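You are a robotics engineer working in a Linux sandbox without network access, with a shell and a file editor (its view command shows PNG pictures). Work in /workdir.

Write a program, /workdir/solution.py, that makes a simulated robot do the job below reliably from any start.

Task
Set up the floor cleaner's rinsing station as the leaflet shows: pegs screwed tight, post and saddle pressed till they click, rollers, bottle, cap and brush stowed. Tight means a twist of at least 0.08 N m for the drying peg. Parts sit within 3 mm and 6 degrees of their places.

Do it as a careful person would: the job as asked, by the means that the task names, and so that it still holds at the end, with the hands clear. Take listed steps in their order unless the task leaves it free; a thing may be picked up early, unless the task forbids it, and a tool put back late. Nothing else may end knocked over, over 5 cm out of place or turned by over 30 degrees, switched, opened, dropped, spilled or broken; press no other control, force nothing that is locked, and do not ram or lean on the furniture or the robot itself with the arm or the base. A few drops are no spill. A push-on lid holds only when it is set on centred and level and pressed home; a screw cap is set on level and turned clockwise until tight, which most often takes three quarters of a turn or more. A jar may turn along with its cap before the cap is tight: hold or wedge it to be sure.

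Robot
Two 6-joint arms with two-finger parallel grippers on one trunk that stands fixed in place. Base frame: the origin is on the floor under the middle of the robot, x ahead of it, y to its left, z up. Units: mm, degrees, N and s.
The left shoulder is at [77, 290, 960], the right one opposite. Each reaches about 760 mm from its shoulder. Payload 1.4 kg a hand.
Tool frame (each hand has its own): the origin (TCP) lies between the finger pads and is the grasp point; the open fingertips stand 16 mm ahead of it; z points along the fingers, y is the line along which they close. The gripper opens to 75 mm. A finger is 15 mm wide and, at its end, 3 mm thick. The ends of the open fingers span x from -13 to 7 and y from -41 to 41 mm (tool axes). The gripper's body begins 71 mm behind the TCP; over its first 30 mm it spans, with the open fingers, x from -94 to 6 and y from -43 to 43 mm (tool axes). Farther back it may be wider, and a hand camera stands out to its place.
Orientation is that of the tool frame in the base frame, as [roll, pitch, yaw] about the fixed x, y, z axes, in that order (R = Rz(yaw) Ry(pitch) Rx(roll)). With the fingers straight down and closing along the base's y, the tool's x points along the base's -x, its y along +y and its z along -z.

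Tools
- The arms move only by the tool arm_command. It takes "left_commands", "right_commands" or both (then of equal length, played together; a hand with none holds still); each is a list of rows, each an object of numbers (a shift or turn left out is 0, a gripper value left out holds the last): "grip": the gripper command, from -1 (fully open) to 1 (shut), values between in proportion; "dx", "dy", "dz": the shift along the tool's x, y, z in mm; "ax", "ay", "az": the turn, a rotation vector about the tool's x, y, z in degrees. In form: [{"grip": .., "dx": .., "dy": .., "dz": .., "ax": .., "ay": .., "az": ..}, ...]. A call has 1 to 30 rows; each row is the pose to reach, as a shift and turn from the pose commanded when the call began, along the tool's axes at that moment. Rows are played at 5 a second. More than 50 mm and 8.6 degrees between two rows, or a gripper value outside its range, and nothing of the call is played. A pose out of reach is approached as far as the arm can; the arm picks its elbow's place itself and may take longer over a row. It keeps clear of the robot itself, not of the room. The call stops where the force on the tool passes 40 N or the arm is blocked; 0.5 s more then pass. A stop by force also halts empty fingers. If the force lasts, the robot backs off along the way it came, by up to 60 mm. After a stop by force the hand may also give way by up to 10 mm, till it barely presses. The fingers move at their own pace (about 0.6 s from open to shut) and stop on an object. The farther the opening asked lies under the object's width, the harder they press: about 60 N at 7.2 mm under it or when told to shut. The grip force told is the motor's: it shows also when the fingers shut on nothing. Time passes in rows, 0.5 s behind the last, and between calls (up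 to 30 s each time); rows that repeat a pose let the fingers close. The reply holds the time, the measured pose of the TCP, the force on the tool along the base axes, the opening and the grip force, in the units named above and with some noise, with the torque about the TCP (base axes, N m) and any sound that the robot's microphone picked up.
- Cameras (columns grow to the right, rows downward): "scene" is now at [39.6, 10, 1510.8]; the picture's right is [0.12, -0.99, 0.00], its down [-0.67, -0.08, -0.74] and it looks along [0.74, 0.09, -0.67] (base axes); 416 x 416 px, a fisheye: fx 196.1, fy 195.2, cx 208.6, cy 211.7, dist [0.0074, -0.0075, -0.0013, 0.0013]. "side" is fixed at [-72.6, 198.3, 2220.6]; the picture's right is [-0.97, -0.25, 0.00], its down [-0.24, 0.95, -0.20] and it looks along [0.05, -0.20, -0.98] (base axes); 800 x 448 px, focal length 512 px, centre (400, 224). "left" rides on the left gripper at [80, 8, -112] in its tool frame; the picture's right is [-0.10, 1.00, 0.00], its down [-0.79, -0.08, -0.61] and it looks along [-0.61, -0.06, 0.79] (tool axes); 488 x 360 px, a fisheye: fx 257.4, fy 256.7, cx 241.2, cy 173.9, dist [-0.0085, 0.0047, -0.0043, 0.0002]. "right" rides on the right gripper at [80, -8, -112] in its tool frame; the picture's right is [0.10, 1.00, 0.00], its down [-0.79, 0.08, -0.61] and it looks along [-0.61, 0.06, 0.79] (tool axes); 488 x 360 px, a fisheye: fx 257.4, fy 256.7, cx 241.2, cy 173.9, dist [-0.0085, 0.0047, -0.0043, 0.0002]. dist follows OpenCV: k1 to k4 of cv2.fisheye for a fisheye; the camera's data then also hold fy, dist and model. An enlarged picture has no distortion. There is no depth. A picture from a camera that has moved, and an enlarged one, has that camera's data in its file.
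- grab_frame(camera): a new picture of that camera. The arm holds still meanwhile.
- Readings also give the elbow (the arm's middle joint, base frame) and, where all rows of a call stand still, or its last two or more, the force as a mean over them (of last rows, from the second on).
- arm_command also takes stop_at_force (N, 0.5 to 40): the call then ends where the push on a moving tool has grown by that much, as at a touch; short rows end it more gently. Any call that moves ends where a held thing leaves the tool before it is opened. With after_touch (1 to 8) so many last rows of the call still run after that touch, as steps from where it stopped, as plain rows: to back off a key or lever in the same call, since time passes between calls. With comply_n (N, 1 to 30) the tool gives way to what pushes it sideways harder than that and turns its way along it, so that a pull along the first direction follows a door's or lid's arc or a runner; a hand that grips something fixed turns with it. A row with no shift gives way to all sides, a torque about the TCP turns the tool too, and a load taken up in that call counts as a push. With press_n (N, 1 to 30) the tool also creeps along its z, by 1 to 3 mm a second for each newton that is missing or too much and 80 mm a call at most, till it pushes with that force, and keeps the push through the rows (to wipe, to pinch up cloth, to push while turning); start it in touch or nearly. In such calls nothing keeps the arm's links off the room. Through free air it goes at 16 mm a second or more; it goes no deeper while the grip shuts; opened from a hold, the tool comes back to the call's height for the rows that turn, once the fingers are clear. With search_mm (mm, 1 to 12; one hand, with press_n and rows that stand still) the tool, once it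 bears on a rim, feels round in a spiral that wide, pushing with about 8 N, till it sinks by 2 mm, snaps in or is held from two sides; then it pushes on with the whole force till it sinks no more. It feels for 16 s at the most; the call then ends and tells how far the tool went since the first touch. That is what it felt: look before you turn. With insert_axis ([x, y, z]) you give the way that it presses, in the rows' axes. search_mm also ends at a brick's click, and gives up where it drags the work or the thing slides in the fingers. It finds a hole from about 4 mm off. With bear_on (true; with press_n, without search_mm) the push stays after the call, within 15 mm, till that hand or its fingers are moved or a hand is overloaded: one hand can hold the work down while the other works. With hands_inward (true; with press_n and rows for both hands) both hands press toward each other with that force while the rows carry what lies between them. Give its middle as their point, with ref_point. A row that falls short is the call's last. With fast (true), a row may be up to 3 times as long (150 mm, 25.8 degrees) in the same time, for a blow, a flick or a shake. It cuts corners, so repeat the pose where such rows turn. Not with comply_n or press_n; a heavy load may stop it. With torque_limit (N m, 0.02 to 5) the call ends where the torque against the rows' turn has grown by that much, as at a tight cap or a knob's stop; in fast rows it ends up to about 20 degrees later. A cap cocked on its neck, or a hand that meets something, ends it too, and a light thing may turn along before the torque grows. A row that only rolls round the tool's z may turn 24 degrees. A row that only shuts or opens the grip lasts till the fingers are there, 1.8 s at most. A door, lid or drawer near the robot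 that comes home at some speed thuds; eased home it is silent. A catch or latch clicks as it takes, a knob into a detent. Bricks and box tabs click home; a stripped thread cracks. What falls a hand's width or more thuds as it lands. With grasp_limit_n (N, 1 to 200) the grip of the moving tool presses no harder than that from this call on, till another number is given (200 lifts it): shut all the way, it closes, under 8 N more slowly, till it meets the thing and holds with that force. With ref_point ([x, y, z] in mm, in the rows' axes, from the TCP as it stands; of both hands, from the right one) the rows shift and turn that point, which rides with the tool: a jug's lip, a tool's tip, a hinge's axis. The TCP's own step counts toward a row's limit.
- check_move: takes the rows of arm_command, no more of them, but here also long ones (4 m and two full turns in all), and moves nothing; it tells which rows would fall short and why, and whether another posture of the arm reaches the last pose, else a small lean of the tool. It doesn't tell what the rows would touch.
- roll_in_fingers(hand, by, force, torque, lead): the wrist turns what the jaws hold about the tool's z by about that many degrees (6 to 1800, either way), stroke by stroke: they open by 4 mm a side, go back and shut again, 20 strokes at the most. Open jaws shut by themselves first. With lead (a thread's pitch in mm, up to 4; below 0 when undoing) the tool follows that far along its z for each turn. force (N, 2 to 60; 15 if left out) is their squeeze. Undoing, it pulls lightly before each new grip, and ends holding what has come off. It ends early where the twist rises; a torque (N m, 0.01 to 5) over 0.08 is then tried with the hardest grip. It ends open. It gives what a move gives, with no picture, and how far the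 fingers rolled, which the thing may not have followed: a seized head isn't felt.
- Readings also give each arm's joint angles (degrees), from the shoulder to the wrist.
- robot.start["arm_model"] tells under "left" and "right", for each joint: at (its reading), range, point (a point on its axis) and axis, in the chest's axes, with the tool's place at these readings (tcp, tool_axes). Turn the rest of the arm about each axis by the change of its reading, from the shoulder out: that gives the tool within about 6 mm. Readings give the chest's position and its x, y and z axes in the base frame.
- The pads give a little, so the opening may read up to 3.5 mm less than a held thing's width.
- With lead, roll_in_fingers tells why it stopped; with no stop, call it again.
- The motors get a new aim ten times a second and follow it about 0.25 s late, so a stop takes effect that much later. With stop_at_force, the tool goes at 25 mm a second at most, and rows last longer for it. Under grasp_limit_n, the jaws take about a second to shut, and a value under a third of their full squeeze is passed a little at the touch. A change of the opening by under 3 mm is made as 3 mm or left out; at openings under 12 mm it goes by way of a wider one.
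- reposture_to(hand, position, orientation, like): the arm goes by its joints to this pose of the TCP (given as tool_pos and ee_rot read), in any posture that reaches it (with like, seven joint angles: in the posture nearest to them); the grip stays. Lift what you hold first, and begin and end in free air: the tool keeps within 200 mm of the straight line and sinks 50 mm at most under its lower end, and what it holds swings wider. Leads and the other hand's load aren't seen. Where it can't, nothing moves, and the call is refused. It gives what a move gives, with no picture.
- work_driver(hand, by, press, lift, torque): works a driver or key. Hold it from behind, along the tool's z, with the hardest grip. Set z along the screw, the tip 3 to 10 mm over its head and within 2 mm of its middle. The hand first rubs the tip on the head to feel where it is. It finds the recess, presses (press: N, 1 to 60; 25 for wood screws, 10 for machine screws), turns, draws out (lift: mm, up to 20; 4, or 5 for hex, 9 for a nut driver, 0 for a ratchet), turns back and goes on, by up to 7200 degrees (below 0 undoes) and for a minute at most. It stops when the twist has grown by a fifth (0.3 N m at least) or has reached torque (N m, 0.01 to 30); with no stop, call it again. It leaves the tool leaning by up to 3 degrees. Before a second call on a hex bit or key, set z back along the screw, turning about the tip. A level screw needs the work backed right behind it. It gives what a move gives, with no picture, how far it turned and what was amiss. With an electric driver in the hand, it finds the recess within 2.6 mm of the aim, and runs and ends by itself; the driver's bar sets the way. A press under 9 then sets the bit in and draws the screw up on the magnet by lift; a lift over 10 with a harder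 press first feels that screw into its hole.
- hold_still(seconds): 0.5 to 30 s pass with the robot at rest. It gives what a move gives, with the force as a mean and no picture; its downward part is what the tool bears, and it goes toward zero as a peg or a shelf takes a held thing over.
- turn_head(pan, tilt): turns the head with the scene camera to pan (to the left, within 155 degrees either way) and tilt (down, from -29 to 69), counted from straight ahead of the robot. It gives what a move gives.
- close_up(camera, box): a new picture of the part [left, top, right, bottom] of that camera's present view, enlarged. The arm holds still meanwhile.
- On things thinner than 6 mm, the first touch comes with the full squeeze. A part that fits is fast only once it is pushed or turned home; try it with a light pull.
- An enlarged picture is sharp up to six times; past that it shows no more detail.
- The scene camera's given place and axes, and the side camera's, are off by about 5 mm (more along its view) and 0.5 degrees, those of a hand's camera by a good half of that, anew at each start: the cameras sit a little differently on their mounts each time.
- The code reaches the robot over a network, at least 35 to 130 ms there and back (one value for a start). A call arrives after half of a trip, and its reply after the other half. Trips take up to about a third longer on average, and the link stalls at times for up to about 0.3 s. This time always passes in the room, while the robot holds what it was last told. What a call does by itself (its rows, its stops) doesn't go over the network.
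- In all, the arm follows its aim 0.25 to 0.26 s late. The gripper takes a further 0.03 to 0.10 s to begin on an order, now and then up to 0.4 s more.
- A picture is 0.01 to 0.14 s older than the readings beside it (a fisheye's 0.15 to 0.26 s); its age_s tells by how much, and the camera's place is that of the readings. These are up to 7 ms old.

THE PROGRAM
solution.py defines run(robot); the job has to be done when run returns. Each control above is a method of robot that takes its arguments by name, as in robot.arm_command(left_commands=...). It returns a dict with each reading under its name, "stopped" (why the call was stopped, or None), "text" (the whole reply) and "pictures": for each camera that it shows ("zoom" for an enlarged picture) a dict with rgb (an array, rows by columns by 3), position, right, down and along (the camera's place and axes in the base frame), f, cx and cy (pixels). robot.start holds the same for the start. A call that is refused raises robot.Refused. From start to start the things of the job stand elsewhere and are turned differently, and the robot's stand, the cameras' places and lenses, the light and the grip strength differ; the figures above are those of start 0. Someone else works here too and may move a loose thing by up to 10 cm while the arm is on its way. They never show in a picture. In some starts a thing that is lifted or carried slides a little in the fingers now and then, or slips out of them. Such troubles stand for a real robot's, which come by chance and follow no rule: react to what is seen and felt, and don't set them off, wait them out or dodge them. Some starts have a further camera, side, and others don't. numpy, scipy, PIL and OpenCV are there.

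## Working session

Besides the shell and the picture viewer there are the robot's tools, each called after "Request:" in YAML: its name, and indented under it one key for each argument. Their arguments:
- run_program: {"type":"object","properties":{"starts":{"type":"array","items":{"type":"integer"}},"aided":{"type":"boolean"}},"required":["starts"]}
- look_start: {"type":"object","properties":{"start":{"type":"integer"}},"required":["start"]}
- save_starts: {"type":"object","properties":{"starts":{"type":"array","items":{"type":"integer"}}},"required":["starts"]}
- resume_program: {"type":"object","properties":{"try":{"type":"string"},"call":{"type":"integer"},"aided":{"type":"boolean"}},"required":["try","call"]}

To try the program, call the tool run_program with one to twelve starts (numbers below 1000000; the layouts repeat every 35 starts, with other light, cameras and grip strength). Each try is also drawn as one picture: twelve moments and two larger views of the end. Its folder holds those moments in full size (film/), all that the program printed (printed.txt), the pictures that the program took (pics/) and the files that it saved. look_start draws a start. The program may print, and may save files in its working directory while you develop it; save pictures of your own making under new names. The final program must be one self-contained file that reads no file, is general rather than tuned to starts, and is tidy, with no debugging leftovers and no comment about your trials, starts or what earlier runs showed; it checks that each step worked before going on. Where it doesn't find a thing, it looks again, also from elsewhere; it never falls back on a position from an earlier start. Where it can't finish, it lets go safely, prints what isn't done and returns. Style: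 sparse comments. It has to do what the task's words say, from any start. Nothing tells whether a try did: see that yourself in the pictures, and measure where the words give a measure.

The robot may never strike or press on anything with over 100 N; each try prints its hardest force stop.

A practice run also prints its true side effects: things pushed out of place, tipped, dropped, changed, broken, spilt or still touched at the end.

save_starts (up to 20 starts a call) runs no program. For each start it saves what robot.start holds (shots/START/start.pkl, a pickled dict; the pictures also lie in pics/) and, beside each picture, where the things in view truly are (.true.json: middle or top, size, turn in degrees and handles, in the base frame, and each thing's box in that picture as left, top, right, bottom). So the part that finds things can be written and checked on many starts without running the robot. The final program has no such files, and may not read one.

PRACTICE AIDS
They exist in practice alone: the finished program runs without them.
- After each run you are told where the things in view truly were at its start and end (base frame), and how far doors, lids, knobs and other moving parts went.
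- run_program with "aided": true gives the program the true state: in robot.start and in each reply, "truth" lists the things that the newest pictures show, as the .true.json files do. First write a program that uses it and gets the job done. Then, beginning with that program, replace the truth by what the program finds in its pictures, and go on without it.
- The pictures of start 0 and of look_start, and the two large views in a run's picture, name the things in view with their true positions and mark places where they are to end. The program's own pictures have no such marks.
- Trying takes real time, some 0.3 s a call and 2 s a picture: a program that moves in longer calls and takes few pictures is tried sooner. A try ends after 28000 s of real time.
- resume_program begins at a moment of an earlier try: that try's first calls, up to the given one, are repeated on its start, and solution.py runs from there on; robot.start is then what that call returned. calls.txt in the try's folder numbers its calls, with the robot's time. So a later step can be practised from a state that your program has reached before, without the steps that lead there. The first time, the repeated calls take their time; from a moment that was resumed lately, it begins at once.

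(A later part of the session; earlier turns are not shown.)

```bash
cd /workdir && cat src/e_detect.py
```

```text
# ---------------------------------------------------------------- finding things

# Means and spreads of warmth, greenness and brightness, as logarithms.
TINTS = {'wood': ((0.62, 0.05, 4.95), (0.08, 0.025, 0.3)), 'tray': ((-0.22, 0.0, 5.15), (0.06, 0.02, 0.3)),
         'grey': ((-0.03, -0.02, 4.55), (0.07, 0.02, 0.2)), 'dark': ((0.02, -0.02, 3.9), (0.1, 0.025, 0.3)),
         'pale': ((0.02, 0.005, 5.25), (0.08, 0.022, 0.3)), 'teal': ((-0.88, 0.41, 4.6), (0.2, 0.09, 0.3)),
         'blue': ((-0.88, 0.18, 5.0), (0.2, 0.05, 0.3)), 'orange': ((1.15, 0.04, 5.05), (0.2, 0.06, 0.3)),
         'yellow': ((1.0, 0.35, 4.8), (0.3, 0.1, 0.3))}
PATTERNS = {'pile': {'pale': 1, 'teal': 0.5}, 'label': {'blue': 1, 'pale': 0.55, 'teal': 0.55},
            'print': {'pale': 1, 'grey': 0.7, 'dark': 0.5, 'teal': 0.5}}
SHADES = [*TINTS, *PATTERNS, None]
WORKSPACE, TABLETOP = np.array([(0, -1000), (1300, 1000)]), np.array([800, 1200])
BEARINGS = unit([(math.cos(2.4 * k), math.sin(2.4 * k), math.tan(math.asin((k + 0.5) / 120 - 1))) for k in range(240)])
STANDING = (3, 3, 0.4, 0.3, 0.3, 2)
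LEANING = (6, 6, 6, 7, 7, 5)


def within(bounds, points):
    return ((points[..., :2] > bounds[0]) & (points[..., :2] < bounds[1])).all(-1)


def likeness(rgb, counted):
    """How well each pixel goes with each shade, under the light that best explains the counted pixels."""
    r, g, b = np.log(rgb.astype(np.float32) + 10).transpose(2, 0, 1)
    colours = np.dstack([r - b, g - (r + b) / 2, (r + g + b) / 3])

    def density(values):
        return np.array([(1 + (((values - mean) / spread) ** 2).sum(-1) / 6) ** -4.5 / spread.prod()
                         for mean, spread in np.float32(list(TINTS.values()))])

    lights = np.float32(np.mgrid[-0.3:0.31:0.04, -0.06:0.061:0.02, -0.6:0.61:0.15].reshape(3, -1).T)
    some = colours[counted][::1 + counted.sum() // 400]
    merit = np.log(density(some - lights[:, None]).sum(0) + 2).sum(1) - 10 * ((lights / (0.1, 0.03, 0.3)) ** 2).sum(1)
    shares = density(colours - lights[np.argmax(merit)])
    shares = dict(zip(TINTS, shares / (shares.sum(0) + 0.3)))
    mixed = [sum(shares[tint] * weight for tint, weight in pattern.items()) for pattern in PATTERNS.values()]
    return np.array([*shares.values(), *mixed, np.full_like(r, 0.5)])


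def find_tabletop(view):
    """The near right and the far left corner of the tabletop."""
    grid = np.dstack([*np.meshgrid(*(np.arange(*ends, 5.0) for ends in WORKSPACE.T), [TABLE])])
    wood = likeness(sample(view.rgb, view.project(grid)), within([(300, -500), (900, 500)], grid))[0]
    middle = grid.reshape(-1, 3)[np.argmax(cv2.blur(wood, TABLETOP // 5, borderType=cv2.BORDER_CONSTANT)), :2]
    return np.array([middle - TABLETOP / 2, middle + TABLETOP / 2])


@functools.cache
def aspect(shape, bearing):
    """A shape as seen from one side: its area, points on its faces with their shades, and points along its edges."""
    eye = shape.middle + 850 * BEARINGS[bearing]
    points, faces = shape.specks(700)
    weights = np.maximum((unit(eye - points) * shape.normals[faces]).sum(1), 0) * ~shape.hides(eye, points)
    k = np.searchsorted(np.cumsum(weights), (np.arange(96) + 0.5) / 96 * weights.sum())
    marks, tangents = shape.on_edges(*shape.outline(eye, shape.size / 70))
    j = np.flatnonzero(~shape.hides(eye, marks))
    j = j[np.arange(128) * len(j) // 128]
    return (weights.mean() * shape.area / shape.bulk, np.float32(points[k]), [SHADES.index(tint) for tint in shape.tints[faces[k]]],
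            np.float32(marks[j]), np.float32(marks[j] + tangents[j]))


class Evidence:
    """A view's colours, set against what the known things and the table would show."""

    def __init__(self, view, tabletop, bodies):
        self.view, self.tabletop = view, tabletop
        self.cell = max(2, round(2 * view.f / norm(view.spot(view.centre, TABLE) - self.eye)))
        rgb = cv2.resize(view.rgb, None, fx=1 / self.cell, fy=1 / self.cell, interpolation=cv2.INTER_AREA)
        self.pixels = (np.indices(rgb.shape[1::-1]).T + 0.5) * self.cell - 0.5
        self.table = within(tabletop, view.spot(self.pixels, TABLE))
        self.likeness = likeness(rgb, self.table)
        self.reset(bodies)

    @property
    def eye(self):
        return self.view.frame.world[:3, 3]

    def cells(self, uv):
        u, v = np.moveaxis((uv + 0.5) / self.cell, -1, 0)
        return np.clip(v, 0, self.table.shape[0] - 1).astype(int), np.clip(u, 0, self.table.shape[1] - 1).astype(int)

    def reset(self, bodies):
        self.bodies, self.depth = [], np.full(self.table.shape, np.inf)
        self.known = np.where(self.table, self.likeness[0], self.likeness.max(0))
        for body in bodies:
            self.cover(body)

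    def cover(self, body):
        points, faces = body.shape.specks(int(body.shape.area / 2))
        points = apply(body.pose, points)
        uv, depth = self.view.project(points), np.linalg.norm(points - self.eye, axis=1)
        v, u = self.cells(uv)
        k = np.flatnonzero(self.view.contains(uv, 0) & (depth < self.depth[v, u]))
        k = k[np.argsort(-depth[k])]
        shades = np.array([SHADES.index(tint) for tint in body.shape.tints])[faces[k]]
        self.depth[v[k], u[k]], self.known[v[k], u[k]] = depth[k], self.likeness[shades, v[k], u[k]]
        self.bodies.append(body)

    def score(self, shape, poses, blur):
        """For each pose: the share in view, the colour that it explains, and the nearness of its outline to edges."""
        bearings = np.argmax((apply(inv(poses), self.eye) - shape.middle) @ BEARINGS.T, axis=1)
        used, index = np.unique(bearings, return_inverse=True)
        area, points, shades, marks, ahead = (np.array(v)[index] for v in zip(*(aspect(shape, b) for b in used)))
        P = np.float32(inv(self.view.frame.world) @ poses)
        points = apply(P, points)
        uv = self.view.pixels(points)
        v, u = self.cells(uv)
        seen = self.view.contains(uv, 0) & (np.linalg.norm(points, axis=2) < self.depth[v, u] + 4)
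        gain = (seen * (self.likeness[shades, v, u] - np.maximum(self.known[v, u], 0.3))).mean(1) * area
        if not blur:
            return seen.mean(1), gain, 0
        uv = self.view.pixels(apply(P, marks))
        across = (self.view.pixels(apply(P, ahead)) - uv)[..., ::-1] * np.float32([1, -1])
        return seen.mean(1), gain, self.view.edge_score(uv, across, blur * self.cell // 2)

    def likely_pixels(self, shape, count, random):
        gain = self.likeness[[SHADES.index(tint) for tint in set(shape.tints) if tint]].max(0) - self.known
        width = max(1.0, np.median(shape.high - shape.low) / 8)
        weights = (cv2.GaussianBlur(np.maximum(gain, 0), (0, 0), width) * self.table).ravel().astype(float) ** 3 + 1e-12
        return self.pixels.reshape(-1, 2)[random.choice(len(weights), count, p=weights / weights.sum())]


class Relief:
    """The height of the table and of what is known to stand on it."""
    CELL = 3

    def __init__(self, things):
        self.heights = np.full((WORKSPACE[1] - WORKSPACE[0]) // self.CELL, TABLE, np.float32)
        for thing in things:
            points = apply(thing.pose, thing.shape.specks(int(thing.shape.area / 2))[0])
            np.maximum.at(self.heights, self.cells(points), points[:, 2])
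        self.heights = cv2.erode(self.heights, np.ones((3, 3)))

    def cells(self, points):
        cells = np.clip((points[..., :2] - WORKSPACE[0]) / self.CELL, 0, np.subtract(self.heights.shape, 1))
        return tuple(np.moveaxis(cells.astype(int), -1, 0))

    def clearance(self, shape, poses):
        points = apply(poses, shape.outposts)
        return (points[..., 2] - self.heights[self.cells(points)]).min(-1)


def guesses(kind, sights, relief, askew):
    """Poses that fit the pictures roughly and differ from each other, best first."""
    random, shape, first = np.random.default_rng(0), kind.shape, sights[0]

    def landed(middles, R):
        poses = pose(middles - R @ shape.middle, R)
        rays = middles - first.eye
        poses[:, :3, 3] -= rays * (relief.clearance(shape, poses) / np.minimum(rays[:, 2], -1))[:, None]
        return poses

    def merit(poses, blur):
        scores = [sight.score(shape, poses, blur) for sight in sights]
        total = sum(gain + 2 * edges for _, gain, edges in scores) / len(sights)
        return total - 0.01 * np.abs(relief.clearance(shape, poses)) - ~within(first.tabletop, apply(poses, shape.middle))

    chains = []
    for rest in kind.rests:
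        count = 1200 if kind.round and abs(rest[2, 2]) > 0.5 and not askew else 4000
        yaws = random.uniform(0, 360, (count, 1)) * (count > 1200)
        R = rot(random.normal(size=(count, 3)) * (22, 22, 0) * askew) @ rot(yaws * Z) @ rest[:3, :3]
        poses = landed(first.view.spot(first.likely_pixels(shape, count, random), TABLE + 30), R)
        poses = landed(apply(poses, shape.middle), R)
        chains.append(poses[np.argsort(-merit(poses, 0))[:count // 40]])
    poses = np.vstack(chains)
    for stride, keep in ((10, 1), (7, 1), (5, 0.7), (4, 0.7), (3, 0.7), (2, 1), (1.5, 1), (1, 1)):
        steps = random.normal(size=(16, len(poses), 6)) * stride * max(0.6, shape.size / 250)
        steps[0] = 0
        steps = steps.reshape(-1, 6) * np.r_[1, 1, 0, np.array([askew, askew, 1]) * 150 / shape.size]
        tries = np.tile(poses, (16, 1, 1))
        tries = landed(apply(tries, shape.middle) + steps[:, :3], rot(steps[:, 3:]) @ tries[:, :3, :3])
        merits = merit(tries, 8 if stride > 5 else 4 if stride > 2 else 2).reshape(16, -1)
        order = np.argsort(-merits.max(0))[:int(keep * len(poses))]
        poses = tries.reshape(16, -1, 4, 4)[merits.argmax(0)[order], order]
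    chosen = []
    for T in poses:
        if all(kind.difference(T, other) > 4 + shape.size / 40 for other in chosen):
            chosen.append(T)
    return chosen[:8]


Match = collections.namedtuple('Match', 'merit seen colour support pose')


def appraise(kind, T, sights, spread):
    """Fits a thing to the pictures. Its merit is how much of them it explains."""
    thing, shape = Thing(kind, T), kind.shape
    fit = Fit([thing.frame.loosen(spread, shape.middle)])
    support = fit.add(thing, [(sight.view, sight.bodies) for sight in sights], roam=False)
    seen, gain = np.mean([sight.score(shape, thing.pose[None], 0)[:2] for sight in sights], axis=(0, 2))
    length = sum(trace.length for trace in fit.traces) / len(sights) / (3 * shape.size + 4 * math.sqrt(shape.bulk))
    return Match(gain + 2 * (support - 0.25) * math.sqrt(length), seen, gain / max(seen, 0.2), support, thing.pose)


def find(kind, sights, things, hints=()):
    """The best match for a thing of this kind in what the known things leave unexplained."""
    relief = Relief([thing for thing in things if thing.kind not in (SOCKET, LEAFLET) and kind.grips])
    matches = [appraise(kind, T, sights, STANDING) for T in [*guesses(kind, sights, relief, False), *hints]]
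    best = max(matches, key=lambda match: match.merit)
    if kind.grips and (len(sights) > 1 or best.support < 0.48):
        matches = [appraise(kind, T, sights, LEANING) for T in [*guesses(kind, sights, relief, True), best.pose]]
        best = max([best] + [match for match in matches if match.merit > best.merit + 0.1], key=lambda match: match.merit)
    return best
```

```bash
cd /workdir && cat src/f_arm.py src/g_plan.py
```

```text
# ---------------------------------------------------------------- arms

class Trouble(Exception):
    """Something is not as expected; the job has to look again."""


class Arm:
    """One arm. It learns from its camera how its true pose differs from its readings."""
    BASE_SPREAD = (8, 6, 4, 0.3, 0.3, 0.01)
    JOINT_SPREAD = (0.7, 0.6, 1.0, 2.5, 2.0, 2.5)
    END_SPREAD = (0.6, 0.7, 0.6, 0.3, 0.3, 0.3)

    def __init__(self, robot, hand):
        self.robot, self.hand = robot, hand
        self.errors, self.studied = np.zeros(18), np.zeros(6)
        self.covariance = np.diag(np.square(self.BASE_SPREAD + self.JOINT_SPREAD + self.END_SPREAD))
        self.base = self.end = np.eye(4)
        self.links = [Frame(np.eye(4)) for _ in range(7)]
        self.frame, self.held, self.sounds = self.links[6], None, ''
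        self.read(robot.start)
        self.camera = Camera(robot, hand, robot.start['pictures'][hand], self.frame)
        self.lookout, self.parking = None, inverse(hand, tool_pose((180, 540 * SIDE[hand], 1020), 70 * SIDE[hand], 35))
        self.stay()

    def frames(self, q):
        frames = self.base @ arm_frames(self.hand, q + self.errors[6:12])
        frames[6] = frames[6] @ self.end
        return frames

    def solve(self, T):
        return inverse(self.hand, inv(self.base) @ T @ inv(self.end)) - self.errors[6:12]

    def slack(self, q):
        """Degrees left to the nearest joint limit or to a straight elbow."""
        bend = q[..., 2] + min(self.errors[8], 0) - FOREARM_BEND
        return np.minimum(np.minimum(q - JOINT_MIN, JOINT_MAX - q).min(-1), (bend - 14) / 2)

    @property
    def tool(self):
        return self.frame.local

    @property
    def target(self):
        return self.frames(self.goal)[6]

    @property
    def clicked(self):
        return 'snap' in self.sounds or 'click' in self.sounds

    def rates(self, places, axes):
        """The tool's step for a degree about each of these axes."""
        return np.c_[np.cross(axes, self.tool[:3, 3] - places) * math.radians(1), axes].T

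    def joint_rates(self):
        frames = self.frames(self.q)[:6]
        return self.rates(frames[:, :3, 3], (frames[:, :3, :3] * JOINT_AXES[:, None]).sum(2))

    def error_rates(self):
        return np.c_[np.eye(6, 3), self.rates(ARM_BASE[self.hand], np.eye(3)), self.joint_rates(),
                     np.kron(np.eye(2), self.tool[:3, :3])]

    def loosen(self):
        play = 0.12 * self.joint_rates()
        spread = play @ play.T + np.diag([0.3] * 3 + [0.01] * 3)
        if norm(self.q - self.studied) > 8:
            self.end = nudged(np.eye(4), self.errors[12:])
            self.place_links()
            spread += self.error_rates() @ self.covariance @ self.error_rates().T
        return self.frame.loosen(spread)

    def learn(self, spread):
        """Takes in the tool's pose as a fit has found it."""
        seen, expected = self.tool, self.frame.covariance
        if norm(self.q - self.studied) > 8:
            self.place_links()
            gain = self.covariance @ self.error_rates().T @ inv(expected)
            learnt = gain @ (expected - spread) @ gain.T
            self.errors = self.errors + gain @ gap(self.tool, seen)
            self.covariance = self.covariance - (learnt + learnt.T) / 2
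            self.base = nudged(np.eye(4), self.errors[:6], ARM_BASE[self.hand])
            self.end, self.studied = nudged(np.eye(4), self.errors[12:]), self.q
        self.end = self.end @ inv(self.frames(self.q)[6]) @ seen
        self.place_links()

    def place_links(self):
        for link, T in zip(self.links, self.frames(self.q)):
            link.local = T

    def bodies(self):
        return [Body(HAND, self.frame), Body(finger_shape(self.opening), self.frame)]

    def link_bodies(self):
        return [Body(shape, self.links[k]) for k, shape in LINKS.items()]

    def read(self, reply):
        self.reading = {key.split('_', 1)[1]: value for key, value in reply.items() if key.startswith(self.hand + '_')}
        R = Rotation.from_euler('xyz', self.reading['ee_rot'], degrees=True).as_matrix()
        self.q, self.opening = inverse(self.hand, pose(self.reading['tool_pos'], R)), self.reading['opening']
        self.wrench = np.r_[self.reading.get('mean force', self.reading['contact_force']), self.reading['ft_torque']]
        self.sounds += str(reply.get('heard', ''))
        self.place_links()

    def stay(self):
        """Aims the arm at the pose it is in, so that its aim is known."""
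        self.aim = self.goal = self.q
        self.lead = self.trim = np.zeros(6)
        self.read(self.robot.reposture_to(hand=self.hand, position=list(self.reading['tool_pos']),
                                          orientation=list(self.reading['ee_rot']),
                                          like=list(self.reading['joint angles'])))

    def command(self, rows, **options):
        reply = self.robot.arm_command(**{self.hand + '_commands': rows}, **options)
        self.read(reply)
        if reply['stopped'] or 'press_n' in options:
            self.stay()
        if reply['stopped']:
            raise Trouble(f'the {self.hand} arm was stopped: {reply["stopped"]}')

    def play(self, goals):
        """One row for each set of joint angles, aimed a little ahead of the joints' friction."""
        aims = [self.aim]
        for q in goals:
            self.lead = np.clip(self.lead + 0.6 * (q - self.goal), -JOINT_LAG, JOINT_LAG)
            self.goal, aim = q, q + self.lead + self.trim
            aims += list(np.linspace(aims[-1], aim, 2 + int(self.strides(np.array([aims[-1], aim]))[0] / 40))[1:])
        for k in range(1, len(aims), 30):
            steps = inv(forward(self.hand, self.aim)) @ forward(self.hand, np.array(aims[k:k + 30]))
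            self.aim = aims[k:k + 30][-1]
            self.command([dict(zip(('dx', 'dy', 'dz', 'ax', 'ay', 'az'), map(float, gap(np.eye(4), T)))) for T in steps])

    def strides(self, path):
        """Lengths of a path's steps in mm, a degree of the tool's turn counting as five."""
        T = forward(self.hand, path)
        steps = T[1:] - T[:-1]
        swing = np.degrees(np.linalg.norm(steps[:, :3, :3], axis=(1, 2)) / math.sqrt(2))
        return np.maximum(np.linalg.norm(steps[:, :3, 3], axis=1), 5 * swing)

    def follow(self, path, pace):
        """Goes along closely spaced joint angles at so many mm a row, starting and ending gently."""
        path = np.vstack([self.goal, path])
        way = np.r_[0, np.cumsum(np.maximum(self.strides(path), 2 * np.abs(np.diff(path, axis=0)).max(1)) + 1e-9)]
        rows = np.arange(1, int(way[-1] / pace) + 3)
        marks = np.cumsum(np.minimum(np.minimum(rows, rows[::-1]), 3))
        self.play(np.array([np.interp(marks * way[-1] / marks[-1], way, joint) for joint in path.T]).T)

    def glide(self, T, pace=10):
        path = self.solve(line(self.target, T))
        if self.slack(path[-1]) < -2:
            raise Trouble(f'the {self.hand} arm does not reach far enough')
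        self.follow(path, pace)

    def settle(self, tolerance=0.7):
        """Trims the aim till the readings show the tool at its target."""
        for _ in range(4):
            if norm(gap(self.tool, self.target, at=(0, 0, 30))[:3] * (1, 1, 0.6)) < tolerance:
                return
            miss = np.clip(self.goal - self.q, -1, 1)
            self.trim = self.trim + 0.9 * miss
            self.play([self.goal])

    def press(self, newtons):
        """Aims the soft joints so that the tool bears straight down with about this force."""
        J = self.joint_rates() * np.repeat([math.degrees(0.001), 1], 3)[:, None]
        missing = np.degrees(J.T @ (self.wrench - np.r_[0, 0, newtons, 0, 0, 0]) / JOINT_STIFFNESS)
        self.play(self.goal + np.outer([0.3, 0.6, 0.85, 1, 1, 1], missing))

    def push(self, newtons):
        self.command([{}] * 25, press_n=newtons, insert_axis=[float(c) for c in -self.tool[2, :3]])

    def relax(self):
        self.play(np.linspace(self.goal, self.q - self.trim, 6)[1:])

    def open(self, opening=FULL_OPENING):
        self.command([{'grip': float(1 - 2 * min(opening / FULL_OPENING, 1))}])

    def close(self, squeeze):
        self.command([{'grip': 1.0}] * 2, grasp_limit_n=float(squeeze))


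# ---------------------------------------------------------------- planning

APPROACH, LIFT, HOVER = 65.0, 32.0, 22.0
SPIRAL = np.array([rot(Z * 60 * k) @ X * min(1 + k / 4, 17 - k) for k in range(18)])


def free_space(obstacles, points):
    flat = points.reshape(-1, 3)
    room = np.full(len(flat), 80.0)
    for body in obstacles:
        low, high = body.corners.min(0) - 75, body.corners.max(0) + 75
        near = np.flatnonzero((flat[:, 2] < high[2]) & (flat[:, 1] > low[1]) & (flat[:, 1] < high[1])
                              & (flat[:, 0] > low[0]) & (flat[:, 0] < high[0]))
        if len(near):
            room[near] = np.minimum(room[near], body.shape.distance(apply(inv(body.pose), flat[near])))
    return room.reshape(points.shape[:-1])


def room_round(arm, q, opening, obstacles, load=None):
    """The free space round each ball of the arm and round its load, for many postures."""
    frames, balls = arm.frames(q), arm_balls(arm.hand, opening)
    if load:
        outposts = apply(load.frame.local, load.shape.outposts)
        balls[6] = np.vstack([balls[6], np.c_[outposts, np.full(len(outposts), 2.0)]])
    points = np.concatenate([apply(frames[k], b[:, :3]) for k, b in balls.items()], axis=1)
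    radii = np.concatenate([b[:, 3] for b in balls.values()])
    return np.minimum(free_space(obstacles, points), points[..., 2] - TABLE) - radii


def raised(arm, q, heights):
    """Postures with the tool so much higher, leant outward as far as the reach requires."""
    T = arm.frames(q)[6]
    across = np.cross(unit((T[:3, 3] - ARM_BASE[arm.hand]) * (1, 1, 0)), Z)
    leant = rot(np.arange(0, 60, 2)[:, None] * across) @ T[:3, :3]
    postures = [q]
    for height in heights[1:]:
        options = arm.solve(pose(T[:3, 3] + Z * height, leant))
        reached = np.flatnonzero(arm.slack(options) >= min(arm.slack(q), 2))
        if not len(reached):
            break
        postures.append(options[reached[0]])
    return np.array(postures)


def route(arm, goal, obstacles):
    """The lowest way up, across and down that keeps clear of everything, as three paths of joint angles."""
    def room(path):
        return room_round(arm, path, arm.opening, obstacles, arm.held).min(1)

    up, down = (raised(arm, q, np.arange(0, 300, 15)) for q in (arm.goal, goal))
    up, down = (path[:np.cumprod(r > min(r[0] - 3, 2)).sum()] for path in (up, down) for r in [room(path)])
    best, best_room = None, 2.0
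    for i, j in sorted(itertools.product(range(0, len(up), 2), range(0, len(down), 2)), key=lambda k: sum(k) + max(k)):
        count = 3 + int(np.abs(down[j] - up[i]).sum() / 4)
        across = np.linspace(up[i], down[j], count)
        least = room(across).min()
        if least > best_room:
            best, best_room = (up[1:i + 1], across, down[:j][::-1]), least
        if least > min(16, count + 2):
            break
    if best is None:
        raise Trouble(f'no clear way for the {arm.hand} arm')
    return best


def opening_for(width):
    return np.minimum(width + 20, FULL_OPENING)


def grasp_table(rows):
    """Grasps by the tool's pose in the part's frame. A rolled one only serves to draw a part nearer."""
    return np.rec.array(rows, dtype=[('tool', float, (4, 4)), ('width', float), ('cost', float), ('rolled', bool)])


@functools.cache
def grasps_of(kind):
    variants = [(0, short) for short in (0, 4, 8, 12)]
    if not kind.round:
        variants += [(s * roll, short + roll / 4) for s in (1, -1) for roll in (10, 18, 25, 32) for short in (7, 11)]
    rows = []
    for (height, azimuth, width, cost), lean in itertools.product(kind.grips, range(-180, 180, 10)):
        balls = arm_balls('left', width)[6]
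        for roll, short in variants:
            tool = tool_pose((0, 0, height), azimuth, lean) @ turn(X * roll) @ shift(x=3, z=-short)
            if roll or (kind.shape.distance(apply(tool, balls[:, :3])) - balls[:, 3]).min() > -1:
                rows.append((tool, width, cost + 0.008 * short ** 2 + abs(roll) / 6, roll != 0))
    return grasp_table(rows)


def grasp_costs(arm, kind, T, grasps, rise, obstacles):
    """How awkward each grasp is on a part at pose T, for each of the turns in which the part looks the same."""
    tools = T @ kind.turns[:, None] @ grasps.tool
    cost, downward = np.full(tools.shape[:2], np.inf), tools[..., 2, 2] < -0.2
    tools, openings = tools[downward], np.broadcast_to(opening_for(grasps.width), cost.shape)[downward]
    stages = [arm.solve(tools @ shift(z=-back)) for back in (0, 0.4 * APPROACH, APPROACH)]
    slack = np.min([arm.slack(q) for q in stages + [arm.solve(shift(z=rise) @ tools)]], axis=0)
    effort = np.where(slack > 2, 4 * np.exp(-np.abs(slack) / 6), np.inf)
    effort += 2 * (1 + tools[:, 2, 2]) + (stages[0][:, 5] / 160) ** 2
    obstacles = obstacles + [Thing(kind, T)]
    for q, opening in itertools.product(stages, set(openings)):
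        k = np.flatnonzero(np.isfinite(effort) & (openings == opening))
        if len(k):
            room = np.sort(room_round(arm, q[k], opening, obstacles), axis=1)[:, :12]
            effort[k] += np.where(room[:, 0] > 1.5, 4 * np.exp(-np.abs(room) / 4).mean(1), np.inf)
    cost[downward] = effort
    return cost


class Stop:
    """A pose on a part's way, with what it costs each arm to hold the part there."""

    def __init__(self, arms, kind, grasps, T, obstacles, final=False):
        self.pose, self.kind, self.grasps, self.final, self.costs = T, kind, grasps, final, {}
        for arm in arms:
            cost = grasp_costs(arm, kind, T, grasps, kind.entry + HOVER if final else LIFT, obstacles)
            if final and kind.fastening == 'screw':
                cost = (np.roll(cost, 1, axis=0) + cost + np.roll(cost, -1, axis=0)) / 3
            self.costs[arm] = cost.min(0), cost.argmin(0)

    def move_to(self, other):
        """The cost, arm and grasp of the best single move from here to the other stop."""
        same_rest = not other.final and self.pose[2, :3] @ other.pose[2, :3] > 0.95
        own = np.where(self.grasps.rolled & (not same_rest), np.inf, self.grasps.cost)
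        totals = {arm: own + costs + other.costs[arm][0] for arm, (costs, _) in self.costs.items()}
        arm = min(totals, key=lambda arm: totals[arm].min())
        k = np.argmin(totals[arm])
        grasp = self.grasps[[k]][0]
        grasp.tool = self.kind.turns[self.costs[arm][1][k]] @ grasp.tool
        return totals[arm][k] + (0 if other.final else 3), arm, grasp


def free_spots(part, trays, obstacles):
    """Poses on the trays in which the part can be set down, upright or lying as it does."""
    kind, up = part.kind, part.pose[2, :3]
    if kind.round and abs(up[2]) < 0.7:
        face = unit(up * (1, 1, 0))
    else:
        face = np.sign(up) * (np.abs(up) == np.abs(up).max())
    rests = [UPRIGHT] + ([pose(R=Rotation.align_vectors([Z], [face])[0].as_matrix())] if face[2] < 0.5 else [])
    if face[2] < -0.5:
        rests.append(ON_FACE)
    grid = np.array(list(itertools.product(range(-100, 101, 20), range(-120, 121, 20), [TRAY_FLOOR])), float)
    others = [body for body in obstacles if body not in trays]
    for tray, rest in itertools.product(trays, rests):
        for yaw in range(0, 360 if abs(rest[2, 2]) < 0.5 else 1 if kind.round else 180, 30):
            places = apply(tray.pose, grid)
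            T = pose(places) @ kind.resting(rest, yaw, 0, 0, 0)
            outposts = apply(T, kind.shape.outposts)
            to_rim = (tray.shape.high[:2] - np.abs(apply(inv(tray.pose), outposts)[..., :2])).min((1, 2))
            room = np.minimum(free_space(others, outposts).min(1), 2 * to_rim - 15)
            for favourite in ((370, 0), (370, tray.middle[1])):
                merit = np.minimum(room, 50) - np.linalg.norm(places[:, :2] - favourite, axis=1) / 3
                k = np.argmax(np.where(room > 14, merit, -np.inf))
                if room[k] > 14:
                    yield T[k]


def next_move(arms, part, seat, trays, obstacles):
    """The arm, the grasp and, unless the part can go straight to its seat, the spot to set it down on."""
    def ends(grasps):
        return Stop(arms, part.kind, grasps, part.pose, obstacles), Stop(arms, part.kind, grasps, seat, obstacles, True)

    every = grasps_of(part.kind)
    start, end = ends(every)
    best = *start.move_to(end), None
    useful = np.isfinite([costs for stop in (start, end) for costs, _ in stop.costs.values()]).any(0)
    for grasps, enough in ((every[useful], 9), (every[useful | ~every.rolled], 25)):
        if best[0] < enough or not len(grasps):
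            break
        start, end = ends(grasps)
        stops = [Stop(arms, part.kind, grasps, T, obstacles) for T in free_spots(part, trays, obstacles)]
        onward = {stop: stop.move_to(end)[0] for stop in stops}
        handy = sorted(stops, key=onward.get)[:12]
        for stop in stops:
            cost, arm, grasp = start.move_to(stop)
            if cost < best[0]:
                cost += min([onward[stop]] + [stop.move_to(other)[0] + onward[other] for other in handy])
            if cost < best[0]:
                best = cost, arm, grasp, stop.pose
    if not np.isfinite(best[0]):
        raise Trouble(f'no way to take the {part.kind.name} to its place')
    return best[1:]


def viewpoints(arm, point, obstacles, near, far):
    """Many free postures from which the hand camera sees a point."""
    random = np.random.default_rng(1)
    azimuth, lean, roll, distance = random.uniform((-90, -25, -25, near), (90, 50, 25, far), (3000, 4)).T[..., None]
    azimuth += heading(point - ARM_BASE[arm.hand])
    tools = turn(Z * azimuth) @ turn(Y * -lean) @ pose(R=DOWN) @ turn(X * roll)
    tools[:, :3, 3] = point - (tools @ arm.camera.frame.local @ pose(distance * unit((0, -0.3, 1))))[:, :3, 3]
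    q = arm.solve(tools)
    q = q[(arm.slack(q) > 4) & (tools[:, 0, 3] > 200) & (tools[:, 2, 3] > TABLE + 180)]
    return q[room_round(arm, q, FULL_OPENING, obstacles).min(1) > 25]


def varied(postures, count):
    chosen, apart = [], np.full(len(postures), np.inf)
    for _ in range(min(count, len(postures))):
        chosen.append(postures[np.argmax(apart)])
        apart = np.minimum(apart, np.linalg.norm((postures - chosen[-1]) * (2, 1, 1, 1, 1, 0.5), axis=1))
    return sorted(chosen, key=lambda q: q[5])


def lookout(arm, point, obstacles):
    """A posture well aside from which the idle arm watches the other one work."""
    q = viewpoints(arm, point, obstacles, 400, 560)
    tools = arm.frames(q)[6]
    aside = (SIDE[arm.hand] * (apply(tools, arm_balls(arm.hand, FULL_OPENING)[6][:, :3]) - point)[..., 1]).min(1)
    merit = np.minimum(aside, 270) - 0.2 * np.abs(tools[:, 0, 3] - point[0]) - 0.2 * np.abs(tools[:, 2, 3] - 1000)
    return q[np.argmax(merit)] if len(q) and aside[np.argmax(merit)] > 230 else arm.parking
```

```bash
cd /workdir && cat src/h_job.py; cat exp/dev.py exp/t1.py; cat tools/build.sh tools/ed.py tools/sum.sh
```

```text
# ---------------------------------------------------------------- the job

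STEADY = (1.5, 1.5, 0.01, 0.01, 0.01, 0.7)
MOUNTED = (0.5, 0.5, 0.4, 0.2, 0.2, 0.3)
RELEASED = (2, 2, 4, 2, 2, 2)
GRIPPED = (1.2, 0.7, 1.2, 0.7, 1.2, 1)
SLID = (6, 1.5, 8, 4, 8, 3)
SWUNG = (10, 1.5, 14, 5, 25, 4)
ATTEMPTS = 6
SURROUNDINGS = np.array(list(itertools.product((-60, 60), (-60, 60), [0])))


class Job:
    def __init__(self, robot):
        self.robot, self.things, self.placed, self.origin = robot, [], {}, None
        self.arms = [Arm(robot, hand) for hand in SIDE]
        robot.turn_head(pan=0, tilt=60)
        self.park()
        self.scene = Camera(robot, 'scene', robot.grab_frame(camera='scene')['pictures']['scene'])

    def all(self, kind):
        return [thing for thing in self.things if thing.kind is kind]

    def others(self, part):
        return [thing for thing in self.things if thing is not part]

    def undone(self):
        return [step for step in STEPS if step not in self.placed]

    # ---- looking

    def blockers(self, view):
        bodies = list(self.things)
        for arm in self.arms:
            bodies += arm.bodies() + (arm.link_bodies() if view.frame is not arm.camera.frame else [])
        return bodies

    def look(self, arm, part, spreads, hosts=(), around=None):
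        """Measures a part, its hosts and the hands together. Of several spreads, a wider one has to fit clearly better."""
        points = part.corners if around is None else np.vstack([part.corners, around + SURROUNDINGS])
        watchers = [other for other in self.arms
                    if other is not arm and self.placed[0] in hosts and norm(other.goal - other.parking) > 3]
        views = [camera.view(points) for camera in (arm.camera, self.scene, *(other.camera for other in watchers))]
        best = None
        for spread in spreads:
            pivot = inv(part.frame.local)[:3, 3] if part is arm.held else part.shape.middle
            fit = Fit([part.frame.loosen(spread, pivot)] + [each.loosen() for each in (arm, *watchers)]
                      + [host.frame.loosen(MOUNTED if host.frame.parent else STEADY) for host in hosts])
            for thing in (*hosts, part):
                fit.add(thing, [(view, self.blockers(view)) for view in views])
            if best is None or fit.cost < best[0].cost - 4:
                best = fit, {frame: frame.local for frame in fit.frames}
            for frame in fit.frames:
                frame.local = frame.prior
        fit, found = best
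        self.last_fit = fit, views  # DEV
        if fit.support(part) < 0.35 or hosts and max(fit.support(host) for host in hosts) < 0.3:
            return False
        for frame, local in found.items():
            frame.local = local
        for each in (arm, *watchers):
            each.learn(fit.spread(each.frame))
        return True

    def calibrate(self, arm):
        """Finds the hand camera's seat from the fingertips, and the arm's errors from views of the foot."""
        arm.open()
        view = arm.camera.view(apply(arm.tool, [(-10, -45, 0), (-10, 45, 0)]), 8)
        hand, fingers = arm.bodies()
        Fit([arm.camera.frame.loosen((2.5, 2.5, 3.5, 0.3, 0.3, 0.3))]).add(fingers, [(view, [hand])])
        foot = self.placed[0]
        for q in varied(viewpoints(arm, foot.middle, self.things, 240, 360), 7):
            self.travel(arm, q)
            self.look(arm, foot, [STEADY])
        arm.lookout = lookout(arm, foot.middle + Z * 50, self.things)
        self.travel(arm, arm.parking)

    # ---- moving

    def travel(self, arm, goal):
        other, = (each for each in self.arms if each is not arm)
        if norm(arm.goal - goal) > 0.5:
            obstacles = self.others(arm.held) + other.bodies() + other.link_bodies()
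            for path, pace in zip(route(arm, goal, obstacles), (25, 35, 20)):
                if len(path):
                    arm.follow(path, pace)

    def park(self):
        for arm in self.arms:
            self.travel(arm, arm.parking)

    def reach(self, arm, T):
        """Takes one hand to a pose, and the other to its lookout or out of the way."""
        other, = (each for each in self.arms if each is not arm)
        here, there = (SIDE[other.hand] * (p[1, 3] - self.placed[0].middle[1]) > 125 for p in (arm.tool, T))
        self.travel(other, other.parking if here or there else other.lookout)
        self.travel(arm, arm.solve(T))
        self.travel(other, other.parking if there else other.lookout)

    def grip(self, arm, part, grasp):
        arm.open(opening_for(grasp.width))
        self.reach(arm, part.pose @ grasp.tool @ shift(z=-APPROACH))
        if not self.look(arm, part, [STANDING]):
            raise Trouble(f'the {part.kind.name} is not where it was')
        for back in (0.85 * APPROACH, 0):
            arm.glide(part.pose @ grasp.tool @ shift(z=-back))
            arm.settle(1.0)
        arm.close(part.kind.squeeze)
        if not -6 < arm.opening - grasp.width < (12 if grasp.rolled else 4):
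            raise Trouble(f'the fingers missed the {part.kind.name}')
        arm.held, arm.sounds, self.origin = part, '', part.pose
        part.frame.attach(arm.frame)
        part.frame.local = shift(y=(inv(grasp.tool) - part.frame.local)[1, 3]) @ part.frame.local

    def let_go(self, arm):
        if arm.held:
            arm.held.frame.attach(None)
            arm.held = None
        arm.open(opening_for(arm.opening))
        path = arm.solve(line(arm.target, arm.target @ shift(z=-APPROACH)))
        arm.follow(path[:np.cumprod(arm.slack(path) > -2).sum()], 15)
        arm.trim = np.zeros(6)

    def hover(self, arm, seat, height):
        """Carries the held part over a seat. Gives the tool's pose as a function of the part's height above it."""
        part = arm.held
        grasp = grasp_table([(inv(part.frame.local), arm.opening, 0, False)])
        costs = grasp_costs(arm, part.kind, seat.world, grasp, height, self.others(part))[:, 0]
        q = arm.solve(seat.world @ part.kind.turns @ inv(part.frame.local))
        margin = np.minimum(arm.slack(q), room_round(arm, q, arm.opening + 6, self.others(part)).min(1))
        if margin.max() < -1:
            raise Trouble(f'the {part.kind.name} lies awkwardly in the fingers')
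        spin = part.kind.turns[np.argmin(np.minimum(costs, 100 - margin))]

        def above(level):
            return shift(z=level) @ seat.world @ spin @ inv(part.frame.local)

        self.reach(arm, above(height))
        return above

    def set_down(self, arm, spot):
        part, tray = arm.held, min(self.all(TRAY), key=lambda t: norm(t.middle - spot[:3, 3]))
        above = self.hover(arm, Frame(spot), LIFT)
        for level in (LIFT, 22):
            arm.glide(above(level), 6)
            arm.settle(1.0)
            self.look(arm, part, [GRIPPED, SLID, SWUNG], [tray], apply(spot, part.shape.middle))
        arm.glide(above(-2), 4)
        self.let_go(arm)
        part.frame.local = spot
        if not self.look(arm, part, [STANDING]):
            raise Trouble(f'the {part.kind.name} did not stay where it was put')

    def insert(self, arm, seat, hosts):
        """Lines the held part up by sight and lets it down, circling a little where it catches."""
        part, entry = arm.held, arm.held.kind.entry
        above = self.hover(arm, seat, entry + HOVER)

        def caught(level):
            return part.pose[2, 3] - seat.world[2, 3] > max(level + 3, part.kind.proud)

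        for _ in range(3):
            for level in (entry + HOVER, entry + 6):
                arm.glide(above(level), 6)
                arm.settle(1.0)
                if not self.look(arm, part, [GRIPPED, SLID, SWUNG], hosts, seat.world[:3, 3]):
                    raise Trouble(f'cannot line up the {part.kind.name}')
            arm.glide(above(entry + 2), 3)
            arm.settle(0.6)
            for level in (entry - 10, -3):
                arm.glide(above(level), 4)
                print('   level', level, 'height %.1f' % (part.pose - seat.world)[2, 3], gap(arm.target, arm.tool)[:2], arm.wrench[:3])  # DEV
                if caught(level):
                    arm.play(arm.solve(pose(SPIRAL) @ above(level)))
                    print('   wiggled, height %.1f' % (part.pose - seat.world)[2, 3])  # DEV
                if caught(level):
                    break
            else:
                return
        arm.glide(above(entry + HOVER), 6)
        raise Trouble(f'the {part.kind.name} does not go in')

    def press_home(self, arm):
        try:
            for newtons in (6, 11, 16, 20, 23, 26, 29, 32):
                if not arm.clicked:
                    arm.press(newtons)
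                    print('   press', newtons, arm.wrench[:3], gap(arm.tool, arm.target).round(), arm.sounds)  # DEV
            arm.relax()
        except Trouble:
            if not arm.clicked:
                arm.push(30)
                print('   push', arm.wrench[:3], arm.sounds)  # DEV
        return arm.clicked

    def screw_home(self, arm, seat):
        """Turns the part clockwise stroke by stroke, till the fingers have twice felt it hold against them."""
        part, width, start, axis = arm.held, arm.opening, arm.tool, seat.world[:3, 3]

        def orbit(angles, drop=0.0):
            return arm.solve(pose(axis - Z * drop) @ turn(np.outer(angles, Z)) @ pose(-axis) @ start)

        def limit(angles):
            q = orbit(angles)
            free = (arm.slack(q) > 2) & (room_round(arm, q, width + 14, self.others(part)).min(1) > 3)
            return angles[max(np.cumprod(free).sum() - 1, 0)]

        first, last = limit(np.arange(0, 61, 5)), limit(np.arange(0, -61, -5))
        angle, turned, resisted = 0, 0, 0
        while first > last and turned < 1800:
            arm.follow(orbit(np.linspace(angle, last, 20), 4), 28)
            turned += angle - last
            twist = (arm.wrench[3:] + np.cross(arm.tool[:3, 3] - axis, arm.wrench[:3]) / 1000)[2]
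            resisted = resisted + 1 if twist > 0.11 else 0
            print('   stroke', turned, 'twist %.2f %.2f' % (twist, arm.wrench[5]), gap(arm.target, arm.tool).round(1), arm.wrench[:3], arm.opening, arm.sounds)  # DEV
            if resisted >= 2 and turned > 1100:
                break
            arm.open(width + 14)
            angle = first
            arm.follow(orbit(np.linspace(last, first, 20)), 38)
            arm.settle(1.0)
            arm.close(15)
            if abs(arm.opening - width) > 3:
                raise Trouble(f'lost hold of the {part.kind.name}')
        part.frame.local = inv(arm.tool) @ seat.world
        return resisted >= 2

    # ---- the steps

    def fetch(self, part, seat):
        """Takes a part up in a grasp that serves its seat, setting it down on the way to change grasp if need be."""
        for _ in range(5):
            arm, grasp, spot = next_move(self.arms, part, seat.world, self.all(TRAY), self.others(part))
            self.grip(arm, part, grasp)
            if spot is None:
                return arm
            arm.glide(shift(z=LIFT) @ arm.target, 6)
            self.set_down(arm, spot)
        raise Trouble(f'no good grasp on the {part.kind.name}')

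    def mount(self, step):
        kind, host, place = STEPS[step]
        foot = self.placed[0]
        seat, hosts = Frame(pose(place), self.placed[host].frame), [foot] + ([self.placed[host]] if host else [])
        loose = [thing for thing in self.all(kind) if thing not in self.placed.values()]
        if not loose:
            raise Trouble(f'cannot find the {kind.name}')
        arm = next((arm for arm in self.arms if arm.held), None)
        part = arm.held if arm else min(loose, key=lambda t: (not sits(t, seat, kind.proud), t.middle[0]))
        if not arm:
            arm = self.fetch(part, seat)
            if not sits(part, seat, kind.proud):
                arm.glide(shift(z=LIFT) @ arm.target, 6)
        if not sits(part, seat, kind.proud):
            self.insert(arm, seat, hosts)
        fast = self.press_home(arm) if kind.fastening == 'click' else not kind.fastening or self.screw_home(arm, seat)
        self.let_go(arm)
        seen = self.look(arm, part, [RELEASED], hosts, seat.world[:3, 3])
        print('   SEATED', kind.name, fast, (inv(seat.world) @ part.pose)[:3, 3], part.pose[:2, 2] * 57.3)  # DEV
        if not (fast and seen and sits(part, seat, 1.5 if kind.fastening else 2.5)):
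            raise Trouble(f'the {kind.name} is not home yet')
        part.frame.attach(foot.frame)
        self.placed[step] = part

    def withdraw(self, put_back):
        """Takes the hands out of the work. One that still holds its part waits over where it took it."""
        for arm in sorted(self.arms, key=lambda arm: not arm.held):
            if arm.held:
                arm.relax()
                arm.close(arm.held.kind.squeeze)
                if arm.opening > 3 and put_back:
                    self.set_down(arm, self.origin)
                elif arm.opening > 3:
                    self.hover(arm, Frame(self.origin), LIFT)
                    continue
            if arm.held or arm.opening < 3 or room_round(arm, arm.q[None], arm.opening, self.things).min() < 12:
                self.let_go(arm)
            self.travel(arm, arm.parking)

    def work(self):
        failures = collections.Counter()
        while max(failures.values(), default=0) < ATTEMPTS:
            try:
                self.withdraw(put_back=failures[len(self.placed)] % 2 == 0)
                self.survey()
                if not self.undone():
                    return
                for arm in self.arms:
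                    if arm.lookout is None:
                        self.calibrate(arm)
                for step in self.undone():
                    print('STEP', step, STEPS[step][0].name, self.robot.n)  # DEV
                    self.mount(step)
            except (Trouble, self.robot.Refused) as trouble:
                print('Looking again:', trouble)
            failures[len(self.placed)] += 1
        self.withdraw(put_back=True)


def sits(part, seat, proud):
    """Whether a part is in its seat, standing no more than so much proud of it."""
    x, y, z = apply(inv(seat.world), part.pose[:3, 3])
    askew = 0 if part.kind.round else min(angle_between(part.pose[:3, 0], s * seat.world[:3, 0]) for s in (1, -1))
    return math.hypot(x, y) < 3 and -3 < z < proud and max(askew, angle_between(part.pose[:3, 2], Z)) < 5

# ---- development harness
import pickle,time,os
np.set_printoptions(precision=2,suppress=True,linewidth=200)
_out=open('dev.txt','w');say=print
def print(*a):say(*a,file=_out,flush=True)
KINDS={k.name.split()[-1]:k for k in (TRAY,FOOT,TROUGH,PLATE,PEG,POST,SADDLE,ROLLER,BOTTLE,CAP,BRUSH)}
def true_thing(t):
    k=KINDS.get(t['name'].split()[-1])
    if k:
        R=rot(Z*t['yaw'])@rot(X*t['tilt']);return Thing(k,pose(np.array(t['centre'])-R@(Z*t['size'][2]/2),R))
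class Spy:
    def __init__(s,robot):s.r=robot;s.start=robot.start;s.Refused=robot.Refused;s.n=0;s.t=0;s.truth=None;s.keys=set(robot.start)|{'taken','left_mean force','right_mean force','stops so far'}
    def __getattr__(s,name):
        def f(**k):
            r=getattr(s.r,name)(**k);s.n+=1;s.t=r.get('time_s',s.t);s.last=r
            if r.get('pictures') and r.get('truth'):s.truth=r['truth']
            for key in r:
                if 'heard' in key or (key not in s.keys and 'times;' not in key and 'allow' not in key and 'stopped' not in key):print(f'   [{s.n}] {key}:',str(r[key])[:200]);s.keys.add(key)
            if r.get('stopped'):print(f'   [{s.n}] STOPPED',r['stopped'])
            return r
        return f
_View=View.__init__
def _v(self,picture,frame):_View(self,picture,frame);self.picture={k:picture[k] for k in('f','cx','cy')}
View.__init__=_v
LOOKS=[]
def pack(v):return dict(v.picture,jpg=cv2.imencode('.jpg',v.rgb[...,::-1],[cv2.IMWRITE_JPEG_QUALITY,97,cv2.IMWRITE_JPEG_SAMPLING_FACTOR,0x111111])[1],cam=v.frame.world)
_look=Job.look
def look(self,arm,part,spreads,hosts=(),*a,**k):
    t0=time.process_time();b=part.frame.local;tool=arm.tool;hb=[h.frame.local for h in hosts]
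    state=dict(things=[(t.kind.name,t.pose,'held' if t is arm.held else t.frame.parent is not None) for t in self.things],part=self.things.index(part),hosts=[self.things.index(h) for h in hosts],spreads=spreads,hand=arm.hand,
        arms=[{k:getattr(x,k) for k in('hand','errors','covariance','base','end','q','opening','studied','goal')}|{'mount':x.camera.frame.local} for x in self.arms])
    ok=_look(self,arm,part,spreads,hosts,*a,**k);fit,views=self.last_fit
    d=gap(b,part.frame.local,part.shape.middle);e=gap(tool,arm.tool)
    print(f' look{len(LOOKS)} [{self.robot.n}] t{self.robot.t:.0f} {arm.hand[0]} {part.kind.name.split()[-1]}{"*" if part is arm.held else ""} {"ok" if ok else "NO"}',' '.join(f'{t.body.kind.name.split()[-1][:2]}{"S" if t.view.frame is self.scene.frame else "H" if t.view.frame is arm.camera.frame else "W"}{t.support*100:.0f}' for t in fit.traces),
      'd',d.round(1).tolist(),'arm',e[:3].round(1).tolist(),'%.1f'%norm(e[3:]),'host',[round(norm(gap(x,h.frame.local)[:3]),1) for x,h in zip(hb,hosts)],'cpu%.1f'%(time.process_time()-t0))
    LOOKS.append(dict(state,views=[dict(pack(v),uv=[t.pixels().astype('f4') for t in fit.traces if t.view is v]) for v in views],truth=self.robot.truth))
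    return ok
Job.look=look
def save():pickle.dump(LOOKS,open('looks.pkl','wb'))

SURVEYS=[]
def survey(job):
    robot=job.robot;T={};enl=job.scene.enlarge
    def e(*a):
        p=enl(*a);T.update({(t['name'],tuple(t['centre'])):t for t in robot.truth});return p
    job.scene.enlarge=e;v=job.scene.mosaic(4,2,.48);job.scene.enlarge=enl
    new=[t for t in map(true_thing,T.values()) if t and t.middle[2]>700]
    SURVEYS.append(dict(pack(v),truth=list(T.values()),call=robot.n))
    if not job.things:
        job.things=new;foot=job.placed[0]=job.all(FOOT)[0]
        fit=Fit([job.scene.frame.loosen((4,4,6,.4,.4,.4))])
        for t in [foot]+job.all(TRAY):fit.add(t,[(v,job.things)])
        return
    for t in sorted(job.things,key=lambda t:min([norm(x.middle-t.middle) for x in new if x.kind is t.kind]+[999])):
        c=[x for x in new if x.kind is t.kind]
        if not c:
            if not t.frame.parent:job.things.remove(t);print('  survey: lost',t.kind.name)
            continue
        x=min(c,key=lambda x:norm(x.middle-t.middle));new.remove(x)
        if norm(x.middle-t.middle)>4:
            print('  survey:',t.kind.name,t.middle,'->',x.middle,x.pose[:3,2])
            if not t.frame.parent:t.frame.local=x.pose
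Job.survey=survey
def run(robot):
    robot=Spy(robot);job=Job(robot)
    try:job.work()
    except Trouble as e:print('TROUBLE',e)
    finally:save();pickle.dump(SURVEYS,open('surveys.pkl','wb'));print('UNDONE',job.undone())
#!/bin/sh
# build.sh [extra dev files]
cd /workdir; cat src/*.py "$@" > solution.py; python3 -m py_compile solution.py
def ed(f,*pairs):
    f='/workdir/'+f;s=open(f).read()
    for a,b in zip(pairs[::2],pairs[1::2]):
        if isinstance(a,tuple):
            i=s.index(a[0]);j=s.index(a[1],i+1) if a[1] else len(s);s=s[:i]+b+s[j:]
        else:
            assert s.count(a)==1,(s.count(a),a);s=s.replace(a,b)
    open(f,'w').write(s)
#!/bin/sh
for d in /workdir/runs/$1_start*; do echo "== $(basename $d)"; awk '/^STEP/{s=$2} /Looking again|TROUBLE|UNDONE \[.+\]|survey:| NO |heard: *[^ s]|push|Traceback|Not done/{print s": "$0}' $d/dev.txt | cut -c1-${2:-170}; done
```

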